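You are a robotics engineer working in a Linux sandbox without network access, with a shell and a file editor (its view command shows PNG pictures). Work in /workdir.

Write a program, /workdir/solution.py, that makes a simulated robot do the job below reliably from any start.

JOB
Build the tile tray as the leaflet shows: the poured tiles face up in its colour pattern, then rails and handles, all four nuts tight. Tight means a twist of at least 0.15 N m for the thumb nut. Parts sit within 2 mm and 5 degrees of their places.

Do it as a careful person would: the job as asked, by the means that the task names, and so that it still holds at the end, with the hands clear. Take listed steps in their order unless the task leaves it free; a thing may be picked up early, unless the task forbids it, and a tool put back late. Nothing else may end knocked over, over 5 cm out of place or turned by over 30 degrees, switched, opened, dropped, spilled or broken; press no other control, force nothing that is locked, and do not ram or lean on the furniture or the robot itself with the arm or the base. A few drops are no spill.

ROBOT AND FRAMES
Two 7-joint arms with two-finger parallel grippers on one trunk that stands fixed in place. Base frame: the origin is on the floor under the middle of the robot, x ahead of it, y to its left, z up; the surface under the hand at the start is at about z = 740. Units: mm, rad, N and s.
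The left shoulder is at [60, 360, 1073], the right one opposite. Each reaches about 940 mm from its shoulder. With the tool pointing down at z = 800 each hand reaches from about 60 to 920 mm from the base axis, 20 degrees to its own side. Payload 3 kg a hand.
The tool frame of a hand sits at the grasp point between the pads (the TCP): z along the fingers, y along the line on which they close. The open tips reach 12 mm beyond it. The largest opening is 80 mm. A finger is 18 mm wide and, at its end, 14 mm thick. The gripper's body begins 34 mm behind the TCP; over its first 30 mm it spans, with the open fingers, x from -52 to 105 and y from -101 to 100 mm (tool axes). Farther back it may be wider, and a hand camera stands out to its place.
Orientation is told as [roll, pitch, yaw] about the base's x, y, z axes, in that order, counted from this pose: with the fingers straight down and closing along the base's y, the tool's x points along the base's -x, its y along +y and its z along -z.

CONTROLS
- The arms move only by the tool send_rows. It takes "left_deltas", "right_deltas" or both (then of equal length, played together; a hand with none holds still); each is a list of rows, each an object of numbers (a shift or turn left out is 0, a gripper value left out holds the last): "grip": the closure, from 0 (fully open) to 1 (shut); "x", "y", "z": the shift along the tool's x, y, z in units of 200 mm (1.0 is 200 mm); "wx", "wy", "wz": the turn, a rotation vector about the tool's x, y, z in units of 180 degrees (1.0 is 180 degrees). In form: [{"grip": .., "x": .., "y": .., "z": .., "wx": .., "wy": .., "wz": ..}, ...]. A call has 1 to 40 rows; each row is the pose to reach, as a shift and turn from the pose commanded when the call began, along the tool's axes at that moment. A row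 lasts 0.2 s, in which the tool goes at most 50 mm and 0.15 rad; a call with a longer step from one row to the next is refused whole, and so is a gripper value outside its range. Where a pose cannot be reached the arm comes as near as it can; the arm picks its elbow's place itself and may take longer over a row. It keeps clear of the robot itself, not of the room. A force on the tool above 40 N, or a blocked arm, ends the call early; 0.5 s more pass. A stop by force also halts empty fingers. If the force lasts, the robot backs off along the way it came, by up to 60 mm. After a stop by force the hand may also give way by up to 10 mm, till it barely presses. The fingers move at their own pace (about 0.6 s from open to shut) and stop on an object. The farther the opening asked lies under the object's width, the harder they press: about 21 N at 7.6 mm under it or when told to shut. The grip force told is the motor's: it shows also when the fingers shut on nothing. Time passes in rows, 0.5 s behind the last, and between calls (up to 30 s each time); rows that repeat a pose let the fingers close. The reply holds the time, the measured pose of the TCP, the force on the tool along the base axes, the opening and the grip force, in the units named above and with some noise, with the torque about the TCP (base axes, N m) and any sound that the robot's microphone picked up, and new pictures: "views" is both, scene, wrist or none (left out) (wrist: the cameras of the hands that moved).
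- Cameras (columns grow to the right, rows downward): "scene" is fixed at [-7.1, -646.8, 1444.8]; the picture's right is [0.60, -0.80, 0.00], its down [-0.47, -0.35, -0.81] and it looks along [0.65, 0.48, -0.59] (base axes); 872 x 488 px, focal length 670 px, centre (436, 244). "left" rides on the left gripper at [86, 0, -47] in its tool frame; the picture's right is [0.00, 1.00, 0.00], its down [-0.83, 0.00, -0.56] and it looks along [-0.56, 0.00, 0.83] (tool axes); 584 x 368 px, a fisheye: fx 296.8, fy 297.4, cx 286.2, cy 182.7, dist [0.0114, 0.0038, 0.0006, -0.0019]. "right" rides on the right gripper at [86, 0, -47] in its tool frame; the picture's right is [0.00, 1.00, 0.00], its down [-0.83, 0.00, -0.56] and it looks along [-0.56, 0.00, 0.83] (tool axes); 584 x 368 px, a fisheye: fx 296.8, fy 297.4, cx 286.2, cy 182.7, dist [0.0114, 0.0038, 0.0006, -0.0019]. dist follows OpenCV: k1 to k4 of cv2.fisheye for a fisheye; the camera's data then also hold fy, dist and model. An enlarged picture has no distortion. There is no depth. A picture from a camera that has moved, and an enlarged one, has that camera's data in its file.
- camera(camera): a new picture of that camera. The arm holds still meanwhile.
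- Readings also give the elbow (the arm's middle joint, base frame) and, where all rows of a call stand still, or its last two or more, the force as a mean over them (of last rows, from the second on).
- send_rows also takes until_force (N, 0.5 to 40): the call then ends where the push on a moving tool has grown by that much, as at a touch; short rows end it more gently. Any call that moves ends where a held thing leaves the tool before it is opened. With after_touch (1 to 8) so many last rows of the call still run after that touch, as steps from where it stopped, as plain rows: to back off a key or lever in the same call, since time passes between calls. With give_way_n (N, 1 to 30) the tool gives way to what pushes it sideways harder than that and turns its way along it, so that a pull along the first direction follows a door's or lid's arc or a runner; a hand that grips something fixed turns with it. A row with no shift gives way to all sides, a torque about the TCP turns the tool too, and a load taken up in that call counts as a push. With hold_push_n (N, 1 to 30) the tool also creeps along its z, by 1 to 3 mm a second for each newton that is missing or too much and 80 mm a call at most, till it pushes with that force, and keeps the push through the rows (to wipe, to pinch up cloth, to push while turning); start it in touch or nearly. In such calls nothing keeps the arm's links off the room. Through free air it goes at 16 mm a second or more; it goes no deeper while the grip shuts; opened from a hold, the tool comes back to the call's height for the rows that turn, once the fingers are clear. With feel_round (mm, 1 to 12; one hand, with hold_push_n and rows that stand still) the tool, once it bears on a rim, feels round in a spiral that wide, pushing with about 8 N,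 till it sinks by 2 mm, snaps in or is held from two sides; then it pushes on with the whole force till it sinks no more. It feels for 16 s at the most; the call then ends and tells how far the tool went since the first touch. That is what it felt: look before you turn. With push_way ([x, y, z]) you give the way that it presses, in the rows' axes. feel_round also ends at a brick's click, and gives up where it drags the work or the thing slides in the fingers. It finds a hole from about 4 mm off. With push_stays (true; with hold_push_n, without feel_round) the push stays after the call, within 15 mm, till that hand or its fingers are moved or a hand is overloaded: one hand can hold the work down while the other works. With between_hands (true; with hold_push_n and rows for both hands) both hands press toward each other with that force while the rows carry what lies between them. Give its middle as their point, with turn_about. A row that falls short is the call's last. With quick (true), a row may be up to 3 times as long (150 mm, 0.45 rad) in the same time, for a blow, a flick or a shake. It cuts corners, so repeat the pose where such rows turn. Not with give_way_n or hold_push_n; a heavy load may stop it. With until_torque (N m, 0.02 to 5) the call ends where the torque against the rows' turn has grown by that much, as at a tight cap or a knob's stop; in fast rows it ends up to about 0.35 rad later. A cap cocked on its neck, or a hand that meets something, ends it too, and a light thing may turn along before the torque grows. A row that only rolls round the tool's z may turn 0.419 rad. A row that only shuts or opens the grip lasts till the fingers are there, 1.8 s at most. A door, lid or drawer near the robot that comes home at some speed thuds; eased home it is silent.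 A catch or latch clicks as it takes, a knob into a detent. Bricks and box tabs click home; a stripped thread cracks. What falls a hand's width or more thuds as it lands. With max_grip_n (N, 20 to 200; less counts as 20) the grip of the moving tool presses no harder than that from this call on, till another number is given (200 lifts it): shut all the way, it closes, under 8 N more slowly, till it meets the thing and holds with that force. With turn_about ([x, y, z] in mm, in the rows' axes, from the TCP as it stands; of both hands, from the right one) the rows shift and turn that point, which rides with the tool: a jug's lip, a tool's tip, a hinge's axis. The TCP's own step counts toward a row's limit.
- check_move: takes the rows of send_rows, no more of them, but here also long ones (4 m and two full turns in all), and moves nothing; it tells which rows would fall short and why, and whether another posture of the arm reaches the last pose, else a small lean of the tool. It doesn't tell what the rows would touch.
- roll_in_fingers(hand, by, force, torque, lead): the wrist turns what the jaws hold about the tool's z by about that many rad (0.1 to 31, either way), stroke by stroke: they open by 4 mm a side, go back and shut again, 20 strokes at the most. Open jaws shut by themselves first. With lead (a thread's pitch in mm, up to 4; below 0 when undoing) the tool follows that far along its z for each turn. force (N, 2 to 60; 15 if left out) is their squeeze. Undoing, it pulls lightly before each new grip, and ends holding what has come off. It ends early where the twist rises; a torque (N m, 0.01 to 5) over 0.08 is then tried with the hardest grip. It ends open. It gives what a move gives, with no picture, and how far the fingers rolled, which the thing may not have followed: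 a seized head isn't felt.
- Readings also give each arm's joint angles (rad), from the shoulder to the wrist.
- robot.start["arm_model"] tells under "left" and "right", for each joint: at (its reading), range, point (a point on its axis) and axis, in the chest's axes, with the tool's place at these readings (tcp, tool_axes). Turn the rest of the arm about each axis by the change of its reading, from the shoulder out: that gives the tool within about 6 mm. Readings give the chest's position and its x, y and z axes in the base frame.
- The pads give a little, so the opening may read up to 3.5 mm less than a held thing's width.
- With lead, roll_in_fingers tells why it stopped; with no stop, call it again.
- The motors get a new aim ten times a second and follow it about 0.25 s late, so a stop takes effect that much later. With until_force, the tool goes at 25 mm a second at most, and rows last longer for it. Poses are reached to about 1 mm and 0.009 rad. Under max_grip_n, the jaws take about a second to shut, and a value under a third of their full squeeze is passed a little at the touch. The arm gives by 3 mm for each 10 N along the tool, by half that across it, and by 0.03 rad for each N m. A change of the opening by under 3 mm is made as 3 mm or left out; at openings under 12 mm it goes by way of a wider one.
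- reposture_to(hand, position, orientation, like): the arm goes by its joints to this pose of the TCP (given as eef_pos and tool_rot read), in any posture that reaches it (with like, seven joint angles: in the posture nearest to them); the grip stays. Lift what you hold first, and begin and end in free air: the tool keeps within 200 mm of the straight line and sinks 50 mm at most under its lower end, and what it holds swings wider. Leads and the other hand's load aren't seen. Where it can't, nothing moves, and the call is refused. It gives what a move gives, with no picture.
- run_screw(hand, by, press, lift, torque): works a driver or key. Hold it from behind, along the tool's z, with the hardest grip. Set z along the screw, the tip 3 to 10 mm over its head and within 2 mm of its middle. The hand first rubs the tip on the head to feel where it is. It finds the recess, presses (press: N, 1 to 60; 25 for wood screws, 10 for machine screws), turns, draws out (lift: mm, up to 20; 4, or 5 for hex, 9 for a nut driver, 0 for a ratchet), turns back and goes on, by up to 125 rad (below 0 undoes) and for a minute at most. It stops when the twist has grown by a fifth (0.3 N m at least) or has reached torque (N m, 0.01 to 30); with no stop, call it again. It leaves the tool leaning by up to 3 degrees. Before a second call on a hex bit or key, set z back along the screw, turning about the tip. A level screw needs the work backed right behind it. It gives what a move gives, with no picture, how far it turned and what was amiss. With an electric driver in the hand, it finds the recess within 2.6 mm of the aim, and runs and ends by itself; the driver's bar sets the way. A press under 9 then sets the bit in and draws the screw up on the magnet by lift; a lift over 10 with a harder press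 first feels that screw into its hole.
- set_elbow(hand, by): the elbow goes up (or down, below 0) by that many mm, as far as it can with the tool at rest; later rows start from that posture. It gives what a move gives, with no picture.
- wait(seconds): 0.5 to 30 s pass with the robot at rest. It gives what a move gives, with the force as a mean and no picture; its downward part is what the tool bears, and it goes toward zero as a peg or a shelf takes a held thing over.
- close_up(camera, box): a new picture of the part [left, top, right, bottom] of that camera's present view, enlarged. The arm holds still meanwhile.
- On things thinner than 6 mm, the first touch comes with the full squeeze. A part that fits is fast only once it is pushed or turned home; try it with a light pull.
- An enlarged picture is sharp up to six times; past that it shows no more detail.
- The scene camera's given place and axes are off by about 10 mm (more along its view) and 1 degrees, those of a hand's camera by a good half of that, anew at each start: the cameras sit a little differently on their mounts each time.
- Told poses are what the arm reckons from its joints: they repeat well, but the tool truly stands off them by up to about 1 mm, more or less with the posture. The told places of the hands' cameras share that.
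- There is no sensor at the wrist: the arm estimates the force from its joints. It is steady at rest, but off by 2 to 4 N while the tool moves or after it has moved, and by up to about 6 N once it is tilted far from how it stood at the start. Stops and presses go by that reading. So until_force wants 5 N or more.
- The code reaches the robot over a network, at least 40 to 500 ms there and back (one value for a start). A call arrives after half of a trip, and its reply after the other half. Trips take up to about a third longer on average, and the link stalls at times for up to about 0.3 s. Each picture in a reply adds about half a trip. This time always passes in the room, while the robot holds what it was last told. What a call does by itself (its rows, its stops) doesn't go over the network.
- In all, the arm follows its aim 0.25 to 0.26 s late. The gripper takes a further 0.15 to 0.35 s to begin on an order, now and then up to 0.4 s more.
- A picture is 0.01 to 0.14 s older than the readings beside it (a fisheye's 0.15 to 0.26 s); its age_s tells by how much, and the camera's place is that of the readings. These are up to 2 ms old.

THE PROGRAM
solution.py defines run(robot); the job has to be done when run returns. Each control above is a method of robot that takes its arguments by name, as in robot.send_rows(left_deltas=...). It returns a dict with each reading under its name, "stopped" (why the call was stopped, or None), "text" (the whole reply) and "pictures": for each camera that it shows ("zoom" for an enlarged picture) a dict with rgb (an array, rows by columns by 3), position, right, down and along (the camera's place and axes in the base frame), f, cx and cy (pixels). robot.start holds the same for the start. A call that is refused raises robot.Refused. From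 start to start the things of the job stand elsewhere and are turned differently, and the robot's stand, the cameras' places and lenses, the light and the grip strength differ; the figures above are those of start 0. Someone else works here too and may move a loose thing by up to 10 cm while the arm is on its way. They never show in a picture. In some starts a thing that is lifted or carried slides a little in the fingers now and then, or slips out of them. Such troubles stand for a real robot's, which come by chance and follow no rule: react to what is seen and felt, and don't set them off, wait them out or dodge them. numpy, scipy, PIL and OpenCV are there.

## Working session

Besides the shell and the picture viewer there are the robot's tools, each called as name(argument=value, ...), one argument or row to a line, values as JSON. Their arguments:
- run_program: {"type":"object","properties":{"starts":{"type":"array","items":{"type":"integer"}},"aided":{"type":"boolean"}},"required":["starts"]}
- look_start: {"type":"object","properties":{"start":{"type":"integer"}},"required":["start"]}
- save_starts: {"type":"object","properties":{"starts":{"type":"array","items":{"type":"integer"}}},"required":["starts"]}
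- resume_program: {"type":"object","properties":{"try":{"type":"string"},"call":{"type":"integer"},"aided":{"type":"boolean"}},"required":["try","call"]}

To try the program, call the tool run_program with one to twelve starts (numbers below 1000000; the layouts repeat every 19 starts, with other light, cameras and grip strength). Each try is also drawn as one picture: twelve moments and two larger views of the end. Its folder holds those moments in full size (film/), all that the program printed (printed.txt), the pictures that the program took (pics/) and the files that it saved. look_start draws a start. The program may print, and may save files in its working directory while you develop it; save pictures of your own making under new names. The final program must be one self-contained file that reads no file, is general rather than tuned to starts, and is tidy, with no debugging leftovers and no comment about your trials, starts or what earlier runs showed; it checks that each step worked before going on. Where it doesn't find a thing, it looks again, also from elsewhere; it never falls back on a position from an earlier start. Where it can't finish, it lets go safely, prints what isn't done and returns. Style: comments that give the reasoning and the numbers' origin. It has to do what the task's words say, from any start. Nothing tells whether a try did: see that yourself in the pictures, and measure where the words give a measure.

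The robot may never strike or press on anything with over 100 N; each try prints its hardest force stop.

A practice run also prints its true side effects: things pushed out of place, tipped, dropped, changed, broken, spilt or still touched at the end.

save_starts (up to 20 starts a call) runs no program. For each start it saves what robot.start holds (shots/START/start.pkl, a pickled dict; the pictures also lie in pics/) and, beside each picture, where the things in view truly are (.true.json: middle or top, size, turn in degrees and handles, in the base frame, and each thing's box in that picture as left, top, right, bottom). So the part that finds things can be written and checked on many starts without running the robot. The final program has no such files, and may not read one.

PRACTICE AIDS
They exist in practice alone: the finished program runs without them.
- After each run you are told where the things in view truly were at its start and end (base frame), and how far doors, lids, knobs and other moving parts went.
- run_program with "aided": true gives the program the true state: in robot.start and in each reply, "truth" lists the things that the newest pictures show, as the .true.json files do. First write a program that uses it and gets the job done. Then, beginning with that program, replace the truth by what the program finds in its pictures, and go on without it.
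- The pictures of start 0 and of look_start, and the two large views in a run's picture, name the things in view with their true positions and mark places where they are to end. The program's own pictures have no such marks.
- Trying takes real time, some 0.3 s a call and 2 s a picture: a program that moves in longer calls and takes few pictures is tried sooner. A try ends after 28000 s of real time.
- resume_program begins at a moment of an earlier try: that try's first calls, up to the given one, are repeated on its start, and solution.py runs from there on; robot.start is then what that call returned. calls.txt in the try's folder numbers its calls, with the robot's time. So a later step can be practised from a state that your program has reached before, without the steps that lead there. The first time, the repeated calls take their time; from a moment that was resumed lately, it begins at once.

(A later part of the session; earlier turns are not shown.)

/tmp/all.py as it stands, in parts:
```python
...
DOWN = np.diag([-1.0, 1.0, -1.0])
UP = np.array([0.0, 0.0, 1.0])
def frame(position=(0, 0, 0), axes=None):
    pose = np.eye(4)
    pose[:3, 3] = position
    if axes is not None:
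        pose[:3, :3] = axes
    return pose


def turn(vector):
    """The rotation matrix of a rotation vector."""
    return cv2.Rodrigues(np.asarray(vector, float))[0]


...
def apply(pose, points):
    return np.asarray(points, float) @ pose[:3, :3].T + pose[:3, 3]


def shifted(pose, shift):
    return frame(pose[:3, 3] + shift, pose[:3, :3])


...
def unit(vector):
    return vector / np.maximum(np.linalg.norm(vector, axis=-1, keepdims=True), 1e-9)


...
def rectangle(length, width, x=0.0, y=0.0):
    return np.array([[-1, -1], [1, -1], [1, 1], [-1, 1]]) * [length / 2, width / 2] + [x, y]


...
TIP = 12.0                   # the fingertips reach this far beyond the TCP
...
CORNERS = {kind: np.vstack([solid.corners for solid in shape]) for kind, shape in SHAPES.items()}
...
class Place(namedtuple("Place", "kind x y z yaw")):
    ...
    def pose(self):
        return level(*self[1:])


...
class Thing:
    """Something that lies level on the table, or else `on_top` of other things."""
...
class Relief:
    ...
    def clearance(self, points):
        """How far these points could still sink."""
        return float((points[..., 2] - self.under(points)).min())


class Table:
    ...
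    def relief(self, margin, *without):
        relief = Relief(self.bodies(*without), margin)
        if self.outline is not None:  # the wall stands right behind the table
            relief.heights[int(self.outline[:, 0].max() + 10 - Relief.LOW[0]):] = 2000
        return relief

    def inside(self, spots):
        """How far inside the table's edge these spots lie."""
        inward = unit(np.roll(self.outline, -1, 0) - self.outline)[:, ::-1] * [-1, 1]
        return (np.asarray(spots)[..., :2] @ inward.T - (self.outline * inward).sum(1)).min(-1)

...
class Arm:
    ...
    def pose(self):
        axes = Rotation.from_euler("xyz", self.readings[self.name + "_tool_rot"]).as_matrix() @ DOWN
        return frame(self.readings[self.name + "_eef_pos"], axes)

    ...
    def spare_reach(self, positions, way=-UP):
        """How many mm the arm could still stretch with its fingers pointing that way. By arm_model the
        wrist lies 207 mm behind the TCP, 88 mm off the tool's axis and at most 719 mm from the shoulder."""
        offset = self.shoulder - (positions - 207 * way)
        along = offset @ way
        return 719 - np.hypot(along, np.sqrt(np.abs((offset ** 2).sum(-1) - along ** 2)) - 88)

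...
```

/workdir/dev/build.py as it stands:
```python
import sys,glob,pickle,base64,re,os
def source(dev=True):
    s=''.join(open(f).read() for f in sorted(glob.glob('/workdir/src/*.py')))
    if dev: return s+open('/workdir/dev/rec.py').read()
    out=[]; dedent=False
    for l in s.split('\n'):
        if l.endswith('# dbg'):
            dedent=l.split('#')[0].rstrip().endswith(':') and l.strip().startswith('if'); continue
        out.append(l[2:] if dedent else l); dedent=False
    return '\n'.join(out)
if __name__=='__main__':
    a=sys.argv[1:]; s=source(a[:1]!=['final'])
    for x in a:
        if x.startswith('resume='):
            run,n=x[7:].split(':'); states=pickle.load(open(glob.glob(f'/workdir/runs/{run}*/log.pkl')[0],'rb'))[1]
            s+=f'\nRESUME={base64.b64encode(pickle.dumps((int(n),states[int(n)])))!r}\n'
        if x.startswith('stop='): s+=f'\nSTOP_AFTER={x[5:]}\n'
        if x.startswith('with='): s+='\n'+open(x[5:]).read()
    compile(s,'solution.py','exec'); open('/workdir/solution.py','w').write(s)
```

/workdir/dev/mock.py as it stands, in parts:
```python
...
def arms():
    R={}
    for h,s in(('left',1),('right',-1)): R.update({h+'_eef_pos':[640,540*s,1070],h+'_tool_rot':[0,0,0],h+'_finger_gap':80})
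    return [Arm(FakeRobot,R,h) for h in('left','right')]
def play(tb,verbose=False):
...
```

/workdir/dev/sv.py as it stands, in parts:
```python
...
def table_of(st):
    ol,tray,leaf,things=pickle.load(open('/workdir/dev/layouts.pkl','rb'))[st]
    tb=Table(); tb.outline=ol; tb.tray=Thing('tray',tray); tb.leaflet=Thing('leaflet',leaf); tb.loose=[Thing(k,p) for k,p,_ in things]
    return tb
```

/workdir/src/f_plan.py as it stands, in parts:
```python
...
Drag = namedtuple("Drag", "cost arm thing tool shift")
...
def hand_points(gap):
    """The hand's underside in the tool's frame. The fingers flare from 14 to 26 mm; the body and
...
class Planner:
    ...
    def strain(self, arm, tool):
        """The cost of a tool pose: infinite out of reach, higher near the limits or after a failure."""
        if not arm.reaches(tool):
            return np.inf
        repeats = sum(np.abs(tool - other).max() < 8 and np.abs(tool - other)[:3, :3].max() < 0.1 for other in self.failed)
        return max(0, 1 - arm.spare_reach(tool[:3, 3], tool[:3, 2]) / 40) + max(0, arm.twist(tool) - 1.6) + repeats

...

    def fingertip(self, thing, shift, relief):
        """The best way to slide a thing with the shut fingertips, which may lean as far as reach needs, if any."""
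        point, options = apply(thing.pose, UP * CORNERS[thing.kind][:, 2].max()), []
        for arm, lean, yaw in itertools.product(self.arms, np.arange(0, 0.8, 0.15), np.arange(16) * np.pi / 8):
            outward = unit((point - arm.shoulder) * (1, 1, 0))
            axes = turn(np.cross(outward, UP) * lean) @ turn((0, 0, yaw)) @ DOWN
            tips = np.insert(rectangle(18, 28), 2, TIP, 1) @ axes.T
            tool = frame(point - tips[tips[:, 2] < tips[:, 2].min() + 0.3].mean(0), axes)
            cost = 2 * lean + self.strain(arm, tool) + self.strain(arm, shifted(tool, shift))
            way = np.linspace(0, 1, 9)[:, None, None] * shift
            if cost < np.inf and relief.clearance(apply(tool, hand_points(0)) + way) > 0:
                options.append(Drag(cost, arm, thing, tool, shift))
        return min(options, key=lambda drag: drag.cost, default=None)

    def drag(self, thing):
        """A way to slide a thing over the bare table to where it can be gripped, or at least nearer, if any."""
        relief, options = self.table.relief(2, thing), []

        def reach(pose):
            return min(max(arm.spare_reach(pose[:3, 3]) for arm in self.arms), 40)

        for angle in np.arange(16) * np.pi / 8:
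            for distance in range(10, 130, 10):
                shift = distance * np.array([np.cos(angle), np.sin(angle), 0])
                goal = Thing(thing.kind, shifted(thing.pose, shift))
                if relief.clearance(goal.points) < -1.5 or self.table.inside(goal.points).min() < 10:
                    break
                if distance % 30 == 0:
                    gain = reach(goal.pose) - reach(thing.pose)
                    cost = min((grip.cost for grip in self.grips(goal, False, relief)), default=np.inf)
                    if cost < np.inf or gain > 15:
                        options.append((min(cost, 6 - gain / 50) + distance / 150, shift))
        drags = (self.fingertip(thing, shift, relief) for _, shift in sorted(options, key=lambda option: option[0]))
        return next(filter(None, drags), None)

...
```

```bash
cd /workdir && python3 - <<'E'
def between(f,a,b,new):
    s=open(f).read(); i=s.index(a); j=s.index(b,i) if b else len(s); open(f,'w').write(s[:i]+new+s[j:])
between('src/f_plan.py',"    def fingertip","    def drag(",'''    def fingertip(self, thing, shift, relief):
        """The best way to slide a thing with the shut fingertips, if any. To gain reach they may lean,
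        and press up to halfway from the top's middle to its nearer edge."""
        _, half_width, height = CORNERS[thing.kind].max(0)
        top, options = apply(thing.pose, UP * height), []
        for arm, lean, yaw in itertools.product(self.arms, np.arange(0, 0.95, 0.05), np.arange(24) * np.pi / 12):
            outward = unit((top - arm.shoulder) * (1, 1, 0))
            axes = turn(np.cross(outward, UP) * lean) @ turn((0, 0, yaw)) @ DOWN
            tips = np.insert(rectangle(18, 28), 2, TIP, 1) @ axes.T
            lowest = tips[tips[:, 2] < tips[:, 2].min() + 0.3].mean(0)
            tool = frame(top - outward * half_width * min(lean, 0.5) - lowest, axes)
            cost = 2 * lean + self.strain(arm, tool)
            if cost < np.inf:
                options.append(Drag(cost + self.strain(arm, shifted(tool, shift)), arm, thing, tool, shift))
        way = np.linspace(0, 1, 9)[:, None, None] * shift
        return next((drag for drag in sorted(options, key=lambda drag: drag.cost)
                     if drag.cost < np.inf and relief.clearance(apply(drag.tool, hand_points(0)) + way) > 0), None)

''')
E
cat > dev/mock2.py <<'E'
from mock import *
rng=np.random.default_rng(int(sys.argv[1]))
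for k in range(int(sys.argv[2])):
    st=rng.integers(19); tb=table_of(114+st); A=arms()
    far=sorted(tb.loose,key=lambda t:max(a.spare_reach(t.pose[:3,3]) for a in A))[:4]; t=far[rng.integers(4)]
    for _ in range(100):
        a=rng.uniform(0,7); p=shifted(t.pose,rng.uniform(50,100)*np.array([np.cos(a),np.sin(a),0])); g=Thing(t.kind,p)
        if tb.relief(3,t).clearance(g.points)>-1 and tb.inside(g.points).min()>10: break
    t.pose=p; d=min(np.linalg.norm(p[:2,3]-a.shoulder[:2]) for a in A)
    t0=time.time(); ev=play(tb); print(st,t.kind,p[:2,3].round(),'%.0f'%d,'%.0fs'%(time.time()-t0),*[e for e in ev if 'STUCK' in e or 'LOOP' in e or 'DRAG' in e or e[0]=='n'],flush=True)
E
python3 dev/build.py stop=20; python3 dev/mock.py 2 16 17; (python3 dev/mock2.py 1 16 > /tmp/m1.txt & python3 dev/mock2.py 2 16 > /tmp/m2.txt; wait; cat /tmp/m1.txt /tmp/m2.txt)
```

```text
2 7s b:nutL dragR[-45, 20]0[0.0] r:oraL/11 r:purL/21 DRAGteaR[-55, -23]/23 r:teaR r:oraL/29 r:nutR
16 9s b:raiR b:raiR dragL[-79, -102]0[0.0] r:purL/11 DRAGteaL[-83, 34]/26
17 8s b:magL dragR[-55, -11]0[0.0] DRAGpurL[-111, 46]/29 r:oraL/21[1.6] r:hanR r:nutR
8 magenta [864. 413.] 806 13s
15 teal [744. 536.] 707 8s
5 nut [ 734. -268.] 680 12s
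1 orange [944. 399.] 885 18s DRAGoraL[-120, 0]/34
15 magenta [767. 135.] 742 6s
1 teal [941. 319.] 882 20s
5 orange [820. 346.] 760 9s
6 purple [757. 320.] 699 11s
8 magenta [862. 400.] 803 13s
13 nut [ 639. -349.] 579 10s none handle
4 nut [ 843. -152.] 810 12s none handle
10 handle [ 853. -493.] 804 20s
16 teal [926. 456.] 872 19s STUCK teal [[926.0, 456.0]]
9 orange [895. 332.] 835 10s
15 teal [722. 468.] 671 6s
17 purple [975. 273.] 919 14s STUCK purple [[975.0, 273.0]]
15 magenta [854.  98.] 836 10s DRAGmagL[0, 90]/26
15 nut [ 813. -145.] 783 8s
10 nut [ 867. -340.] 808 19s
4 rail [913. 169.] 874 16s DRAGraiL[-42, 42]/37 none handle
18 teal [949. 507.] 901 11s n:magL/21 STUCK teal [[949.0, 507.0]]
9 rail [ 682. -339.] 622 11s
8 nut [ 665. -174.] 633 13s
8 magenta [877. 358.] 817 13s
1 purple [788. 418.] 730 24s
1 orange [943. 498.] 894 26s DRAGoraL[-120, 0]/40
9 handle [ 846. -391.] 787 9s
13 purple [546. 289.] 491 8s none handle
18 teal [889. 591.] 861 6s
3 teal [979. 395.] 920 9s STUCK teal [[979.0, 395.0]]
7 purple [847. 330.] 788 17s
11 orange [707. 191.] 668 2s
```

```bash
cd /workdir && python3 dev/build.py
```

```text
(no output)
```

run_program(
  starts=[139,135,150],
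)

```text
start 139: the program ran to its end; ended at 844 s after 652 calls; force stops 0; side effects: none; picture: runs/022_start139/film.png
truly, at the start (base frame, mm): tray base middle [789.0, 19.0, 760.0], turned -84.0 degrees; poured tile middle [819.0, 474.0, 744.0], turned -98.0 degrees; poured tile middle [821.0, 231.0, 744.0], turned -124.0 degrees; poured tile middle [723.0, 233.0, 744.0], turned 49.0 degrees; poured tile middle [807.0, 347.0, 744.0], turned -9.0 degrees; poured tile middle [663.0, 318.0, 744.0], turned -172.0 degrees; poured tile middle [567.0, 319.0, 744.0], turned 166.0 degrees; poured tile middle [578.0, 161.0, 744.0], turned -34.0 degrees; poured tile middle [742.0, 562.0, 744.0], turned -89.0 degrees; poured tile middle [576.0, 536.0, 744.0], turned -107.0 degrees; poured tile middle [591.0, 454.0, 744.0], turned -179.0 degrees; poured tile middle [733.0, 406.0, 744.0], turned 105.0 degrees; poured tile middle [885.0, 368.0, 744.0], turned -155.0 degrees; side rail middle [781.0, -179.0, 748.0], turned 15.0 degrees; tray handle middle [684.0, -503.0, 758.0], turned 94.0 degrees; side rail middle [574.0, -35.0, 748.0], turned -103.0 degrees
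truly, at the end (base frame, mm): tray base middle [660.0, -20.0, 760.0], turned -83.0 degrees; poured tile middle [617.0, -106.0, 756.0], turned -83.0 degrees; poured tile middle [710.0, 13.0, 756.0], turned -83.0 degrees; poured tile middle [664.0, -47.0, 756.0], turned 97.0 degrees; poured tile middle [598.0, 52.0, 756.0], turned 7.0 degrees; poured tile middle [669.0, -99.0, 756.0], turned -173.0 degrees; poured tile middle [657.0, 6.0, 756.0], turned -173.0 degrees; poured tile middle [605.0, 0.0, 756.0], turned 7.0 degrees; poured tile middle [610.0, -53.0, 756.0], turned -173.0 degrees; poured tile middle [723.0, -93.0, 756.0], turned -83.0 degrees; poured tile middle [716.0, -40.0, 756.0], turned 96.0 degrees; poured tile middle [651.0, 58.0, 756.0], turned 7.0 degrees; poured tile middle [704.0, 65.0, 756.0], turned 97.0 degrees; side rail middle [774.0, -162.0, 749.0], turned 14.0 degrees; tray handle middle [684.0, -503.0, 758.0], turned 94.0 degrees; side rail middle [568.0, -31.0, 760.0], turned 97.0 degrees
mishap at 1 magenta stopped in row 4 (left hand): the held thing left the tool; the comman
mishap at 11 orange stopped in row 4 (left hand): the held thing left the tool; the comman
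mishap at 11 orange stopped in row 4 (left hand): the held thing left the tool; the comman
mishap at 12 rail the part won't go into its place
mishap at 13 rail stopped in row 4 (right hand): the held thing left the tool; the comma
mishap at 13 rail the part doesn't show clearly from close by
mishap at 13 rail the part doesn't show clearly from close by
mishap at 13 rail the part doesn't show clearly from close by
mishap at 13 rail the part doesn't show clearly from close by
mishap at 13 rail the part doesn't show clearly from close by
mishap at 13 rail the part doesn't show clearly from close by
mishap at 13 rail the part doesn't show clearly from close by
mishap at 13 rail the part doesn't show clearly from close by
Not finished, since the part doesn't show clearly from close by. Still to be mounted: {'rail': 1, 'handle': 2, 'nut': 4}

start 135: the program ran to its end; ended at 922 s after 624 calls; force stops 0; side effects: none; picture: runs/022_start135/film.png
truly, at the start (base frame, mm): tray base middle [703.0, -40.0, 760.0], turned -91.0 degrees; poured tile middle [887.0, 284.0, 744.0], turned 128.0 degrees; poured tile middle [719.0, 400.0, 744.0], turned 64.0 degrees; poured tile middle [756.0, 499.0, 744.0], turned -53.0 degrees; poured tile middle [597.0, 393.0, 744.0], turned 144.0 degrees; poured tile middle [669.0, 161.0, 744.0], turned -157.0 degrees; poured tile middle [570.0, 278.0, 744.0], turned 101.0 degrees; poured tile middle [878.0, -88.0, 744.0], turned 31.0 degrees; poured tile middle [648.0, 295.0, 744.0], turned -154.0 degrees; poured tile middle [881.0, 373.0, 744.0], turned 96.0 degrees; poured tile middle [754.0, 287.0, 744.0], turned 164.0 degrees; poured tile middle [632.0, 539.0, 744.0], turned 52.0 degrees; poured tile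 middle [871.0, 203.0, 744.0], turned 159.0 degrees; side rail middle [725.0, -200.0, 748.0], turned 0.0 degrees; tray handle middle [683.0, -313.0, 758.0], turned -91.0 degrees; side rail middle [761.0, -252.0, 748.0], turned 2.0 degrees
truly, at the end (base frame, mm): tray base middle [675.0, -21.0, 760.0], turned -92.0 degrees; poured tile middle [731.0, 56.0, 756.0], turned 87.0 degrees; poured tile middle [678.0, 58.0, 756.0], turned 88.0 degrees; poured tile middle [676.0, 5.0, 756.0], turned 178.0 degrees; poured tile middle [625.0, 61.0, 756.0], turned 178.0 degrees; poured tile middle [621.0, -46.0, 756.0], turned 88.0 degrees; poured tile middle [623.0, 7.0, 756.0], turned -2.0 degrees; poured tile middle [727.0, -50.0, 756.0], turned 88.0 degrees; poured tile middle [672.0, -100.0, 756.0], turned 88.0 degrees; poured tile middle [725.0, -103.0, 756.0], turned 88.0 degrees; poured tile middle [674.0, -47.0, 756.0], turned 178.0 degrees; poured tile middle [728.0, 3.0, 756.0], turned -92.0 degrees; poured tile middle [618.0, -98.0, 756.0], turned 87.0 degrees; side rail middle [680.0, 180.0, 748.0], turned 0.0 degrees; tray handle middle [683.0, -313.0, 758.0], turned -91.0 degrees; side rail middle [583.0, -18.0, 760.0], turned 88.0 degrees
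mending 12 rail
mishap at 12 rail the part doesn't show clearly from close by
mishap at 12 rail the fingers shut to 0.0 mm on a thing 17.7 mm wide
mishap at 12 rail the fingers shut to 0.0 mm on a thing 17.7 mm wide
mishap at 12 rail the fingers shut to 0.0 mm on a thing 17.7 mm wide
mishap at 12 rail the fingers shut to 0.0 mm on a thing 17.7 mm wide
mishap at 12 rail the fingers shut to 0.0 mm on a thing 17.7 mm wide
mishap at 12 rail the part doesn't show clearly from close by
mishap at 12 rail the fingers shut to 0.0 mm on a thing 17.7 mm wide
mishap at 12 rail the part won't go into its place
Not finished, since the part won't go into its place. Still to be mounted: {'rail': 2, 'handle': 2, 'nut': 4}

start 150: the program ran to its end; ended at 101 s after 66 calls; force stops 0; side effects: none; picture: runs/022_start150/film.png
truly, at the start (base frame, mm): tray base middle [723.0, 72.0, 760.0], turned -95.0 degrees; poured tile middle [898.0, 493.0, 744.0], turned -110.0 degrees; poured tile middle [581.0, 552.0, 744.0], turned -82.0 degrees; poured tile middle [622.0, 469.0, 744.0], turned -115.0 degrees; poured tile middle [916.0, 301.0, 744.0], turned -65.0 degrees; poured tile middle [567.0, 180.0, 744.0], turned 2.0 degrees; poured tile middle [576.0, 259.0, 744.0], turned -34.0 degrees; poured tile middle [511.0, 7.0, 744.0], turned 79.0 degrees; poured tile middle [787.0, 449.0, 744.0], turned 84.0 degrees; poured tile middle [750.0, 295.0, 744.0], turned 23.0 degrees; poured tile middle [520.0, 335.0, 744.0], turned -173.0 degrees; poured tile middle [508.0, 476.0, 744.0], turned -12.0 degrees; poured tile middle [662.0, 376.0, 744.0], turned 135.0 degrees; side rail middle [675.0, -100.0, 748.0], turned 0.0 degrees; tray handle middle [732.0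, -403.0, 758.0], turned -9.0 degrees; side rail middle [616.0, -149.0, 748.0], turned -173.0 degrees
truly, at the end (base frame, mm): tray base middle [723.0, 72.0, 760.0], turned -95.0 degrees; poured tile middle [898.0, 493.0, 744.0], turned -110.0 degrees; poured tile middle [581.0, 552.0, 744.0], turned -82.0 degrees; poured tile middle [622.0, 469.0, 744.0], turned -115.0 degrees; poured tile middle [916.0, 301.0, 744.0], turned -65.0 degrees; poured tile middle [567.0, 180.0, 744.0], turned 2.0 degrees; poured tile middle [576.0, 259.0, 744.0], turned -34.0 degrees; poured tile middle [511.0, 7.0, 744.0], turned 79.0 degrees; poured tile middle [787.0, 449.0, 744.0], turned 84.0 degrees; poured tile middle [750.0, 295.0, 744.0], turned 23.0 degrees; poured tile middle [520.0, 335.0, 744.0], turned -173.0 degrees; poured tile middle [508.0, 476.0, 744.0], turned -12.0 degrees; poured tile middle [662.0, 376.0, 744.0], turned 135.0 degrees; side rail middle [675.0, -100.0, 748.0], turned 0.0 degrees; tray handle middle [732.0, -403.0, 758.0], turned -9.0 degrees; side rail middle [616.0, -149.0, 748.0], turned -173.0 degrees
Not finished, since the tray or the leaflet wasn't found. Still to be mounted: {'orange': 2, 'magenta': 4, 'teal': 4, 'purple': 2, 'rail': 2, 'handle': 2, 'nut': 4}
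```

```bash
cd /workdir; echo 139; awk '/=== PLACE 12/,0' runs/022_start139/trace.txt | grep -E '^##|left the tool' | grep -v checkp | cut -c1-175 | head -58; echo 135; awk '/=== PLACE 12/,0' runs/022_start135/trace.txt | grep '^##' | cut -c1-150 | head -24; echo 150; grep '^##' runs/022_start150/trace.txt
```

```text
139
## === PLACE 12 rail
## pick rail right [ 680.56 -341.99  740.  ] cost 0.36 lean 0.00 swing 0.09
##   part True [ 681.63 -340.47  739.99] 0.12 moved [ 1.07  1.52 -0.01]
##   picked 0.91 [ 0.06 -0.06 -0.02] [ 0. -0.  4.]
##   held 0.79 [ 0.   -0.01 -0.03] [ 0. -1.  0.] loose 0.81 [-0.02 -0.02 -0.8 ] [0. 5. 0.]
##   held 0.46 [-0.05 -0.   -0.01] [ 0. -1.  0.] loose 0.47 [-0.09 -0.01 -0.49] [0. 3. 0.]
##   tray 0.72 [660.76 -21.05 739.87] 96.68 moved 1.91
##   stud 0.94 [0.07 0.1 ]
##   lowered 17.00 [-0.11 -0.13 -0.11] [4. 1. 1.]
##   held 0.38 [ 0.06  0.   -0.01] [-0. -0. -1.] loose 0.48 [-1.98 -0.01  1.23] [  0. -17.  -2.]
##   held 0.31 [-0.   -0.01  0.02] [0. 1. 1.] loose 0.45 [ 1.81 -0.02 -0.99] [ 0. 15.  1.]
##   tray 0.75 [660.9  -20.61 739.79] 96.62 moved 0.50
##   stud 0.94 [ 0.07 -0.15]
##   held 0.47 [ 0.09 -0.01 -0.01] [ 0. -0.  0.] loose 0.48 [ 0.12 -0.01 -0.47] [ 0.  3. -0.]
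##   tray 0.72 [660.89 -21.13 739.83] 96.69 moved 0.57
##   stud 0.94 [0.09 0.09]
##   lowered 17.00 [0.33 0.09 0.35] [-0.  3.  1.]
##   held 0.39 [ 0.13 -0.   -0.01] [-0.  0. -1.] loose 0.48 [-2.04 -0.01  1.13] [  0. -18.  -2.]
##   held 0.30 [-0.   -0.01  0.03] [0. 2. 1.] loose 0.47 [ 1.91 -0.03 -1.12] [ 0. 18.  1.]
##   tray 0.77 [660.92 -20.93 739.63] 96.65 moved 0.30
##   stud 0.94 [ 0.  -0.1]
##   held 0.48 [ 0.09 -0.   -0.01] [ 0. -0.  0.] loose 0.46 [ 0.14 -0.01 -0.52] [ 0.  3. -0.]
##   tray 0.70 [660.88 -21.18 739.71] 96.67 moved 0.20
##   stud 1.00 [ 0.07 -0.  ]
##   lowered 17.00 [ 0.31 -0.23 -1.1 ] [-3. -4. -4.]
##   held 0.39 [ 0.1   0.   -0.02] [-0. -0. -1.] loose 0.48 [-1.91 -0.01  0.99] [  0. -17.  -2.]
##   held 0.32 [-0.   -0.01  0.02] [0. 2. 1.] loose 0.48 [ 1.84 -0.03 -1.06] [ 0. 17.  1.]
##   tray 0.74 [660.89 -20.84 739.48] 96.71 moved 0.49
##   stud 0.94 [-0.01 -0.12]
##   held 0.48 [ 0.08 -0.   -0.01] [ 0. -0. -0.] loose 0.48 [ 0.12 -0.01 -0.57] [ 0.  3. -0.]
##   tray 0.70 [661.24 -21.21 739.42] 96.64 moved 0.62
##   stud 0.94 [0.06 0.  ]
##   lowered 17.00 [ 0.49  0.39 -0.23] [ 3. -2. -1.]
##   held 0.31 [ 0.06 -0.   -0.01] [-0.  0. -1.] loose 0.43 [-2.09 -0.01  1.09] [  0. -19.  -2.]
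## !!! MISHAP the part won't go into its place
## set down rail [680. 160. 740.]
## survey True {}
## pick rail left [682.27 161.04 740.  ] cost 0.32 lean 0.00 swing 0.07
##   part True [683.34 160.76 740.12] -0.05 moved [ 1.07 -0.28  0.12]
##   picked 0.89 [-0.45 -0.02 -0.  ] [ 0. -0.  1.]
##   held 0.89 [ 0.08 -0.01 -0.  ] [ 0. -1.  0.] loose 0.83 [ 0.17 -0.02  0.39] [ 0. -5. -0.]
##   held 0.52 [0.18 0.   0.06] [-0.  4. -0.] loose 0.72 [-0.36  0.   -0.66] [-0. 31.  1.]
##   tray 0.84 [659.45 -20.84 739.78] 96.48 moved 2.34
##   stud 0.94 [0.01 0.12]
##   held 0.74 [-0.01  0.   -0.  ] [-0.  1.  0.] loose 0.75 [-0.05  0.   -0.92] [-0.  8.  0.]
##   tray 0.86 [659.7  -20.06 739.96] 96.88 moved 1.81
##   stud 0.94 [0.04 0.06]
##   lowered 17.00 [ 0.11  0.34 -0.03] [-2. -2. -3.]
##   held 0.46 [-0.01 -0.   -0.01] [ 0. -0.  0.] loose 0.54 [ 0.04 -0.02 -1.04] [0. 6. 0.]
##   lowered 3.97 [-0.39  0.14  0.2 ] [-1. -4. -3.]
##   held 0.51 [-0.06  0.    0.01] [ 0.  0. -1.] loose 0.34 [-2.99 -0.23 -1.46] [  0. -80.  13.]
##   tray 0.81 [659.98 -19.69 740.42] 97.01 moved 0.88
##   seated 0.93 0.98 2.56 [-0.07 -0.68  0.86] [-5. -9. -6.] 0.92
## === PLACE 13 rail
## pick rail right [ 779.75 -182.2   740.  ] cost 0.54 lean 0.00 swing 0.19
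##   part True [ 780.97 -179.68  739.95] 14.87 moved [ 1.21  2.53 -0.05]
##   picked 0.64 [-0.17 -0.05  0.02] [0. 1. 2.]
495 send_rows right=4 (1.6) 600.7 [732.7, -192.1, 793.4] [0.001, 0.002, 0.26] [-0.5, 1.8, -0.1] 0.0 27.0 stopped in row 4 (right hand): the held thing left the tool; the comma
135
## === PLACE 12 rail
## checkpoint 370 real 624
## pick rail right [ 760.44 -252.12  740.  ] cost 0.44 lean 0.00 swing 0.17
##   part True [ 760.13 -251.73  740.28] 2.33 moved [-0.31  0.39  0.28]
##   picked 0.74 [ 1.1  -0.04 -0.03] [ 0. -1.  2.]
##   held 0.71 [ 0.07 -0.01 -0.04] [ 0. -2. -0.] loose 0.69 [ 0.13 -0.03 -0.45] [ 0. -1. -1.]
##   held 0.49 [ 0.04 -0.06 -0.02] [ 0. -1.  0.] loose 0.65 [ 0.07 -0.21 -1.54] [ 0.  8. -1.]
##   tray 0.71 [659.27 -19.79 739.34] 87.94 moved 1.00
##   stud 1.00 [ 0.09 -0.03]
##   held 0.61 [-0.02 -0.06 -0.  ] [ 0.  0. -0.] loose 0.61 [-0.03 -0.12 -0.1 ] [ 0.  1. -1.]
##   tray 0.71 [659.3  -19.93 739.25] 87.97 moved 0.24
##   stud 0.94 [ 0.12 -0.05]
##   lowered 17.00 [-0.03 -0.15  0.2 ] [-2. -3.  1.]
##   held 0.46 [ 0.01  0.01 -0.  ] [-0. -0. -1.] loose 0.33 [-3.53  0.1   0.7 ] [ -0. -40.  -8.]
##   lowered 1.82 [ 0.17 -0.85  1.28] [-2. -1.  1.]
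##   held 0.42 [0.02 0.   0.  ] [-0.  0.  0.] loose 0.37 [-2.29  0.08  0.52] [ -0. -32.  -6.]
## checkpoint 392 real 671
##   tray 0.81 [658.71 -19.84 739.29] 87.96 moved 0.75
##   seated 0.73 1.00 4.21 [-2.37 -0.69 -0.05] [-17. -22.   5.] 0.73
##   tray 0.74 [658.79 -19.65 739.56] 88.01 moved 0.43
##   seated 0.93 0.92 4.32 [ 1.55 -1.08 -0.02] [ 0. 23. 11.] 0.95
## checkpoint 396 real 684
## pick rail right [566.99 -14.91 751.54] cost 0.69 lean 10.31 swing 0.60
##     confirm rail [567.3  -25.43 753.45] 0.03 0.50 0.80 0.88
150
## bearings the tray or the leaflet wasn't found
## bearings the tray or the leaflet wasn't found
## bearings the tray or the leaflet wasn't found
```

```bash
cd /workdir; ls; wc -l src/*.py dev/*.py; ls runs 2>/dev/null | tail -20
```

```text
dev
pics
runs
shots
solution.py
src
start0
t1.py
t2.py
t3.py
t4.py
t5.py
t6.py
t7.py
t8.py
view
    32 src/0_head.py
   147 src/a_geometry.py
   117 src/b_parts.py
   218 src/c_camera.py
   315 src/d_table.py
   194 src/e_arm.py
   309 src/f_plan.py
   649 src/g_job.py
    19 dev/build.py
    22 dev/cases.py
     9 dev/common.py
    45 dev/dims.py
    26 dev/e1.py
    37 dev/e2.py
    10 dev/e3.py
    11 dev/held.py
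    51 dev/lib.py
    44 dev/mock.py
    10 dev/mock2.py
    12 dev/mont.py
     9 dev/parts0.py
    91 dev/parts1.py
    52 dev/rec.py
    25 dev/sv.py
    38 dev/vx.py
    82 dev/x4.py
    59 dev/x5.py
    63 dev/x6.py
    32 dev/x7.py
    36 dev/x8.py
    23 dev/x9.py
    34 dev/xcal.py
    54 dev/xlib.py
  2875 total
014_start125
014_start126
014_start127
014_start128
014_start129
014_start130
014_start131
014_start132
015_start133
016_start134
016_start137
016_start139
017_start130
018_start130
019_start130
020_start130
021_start130
022_start135
022_start139
022_start150
```

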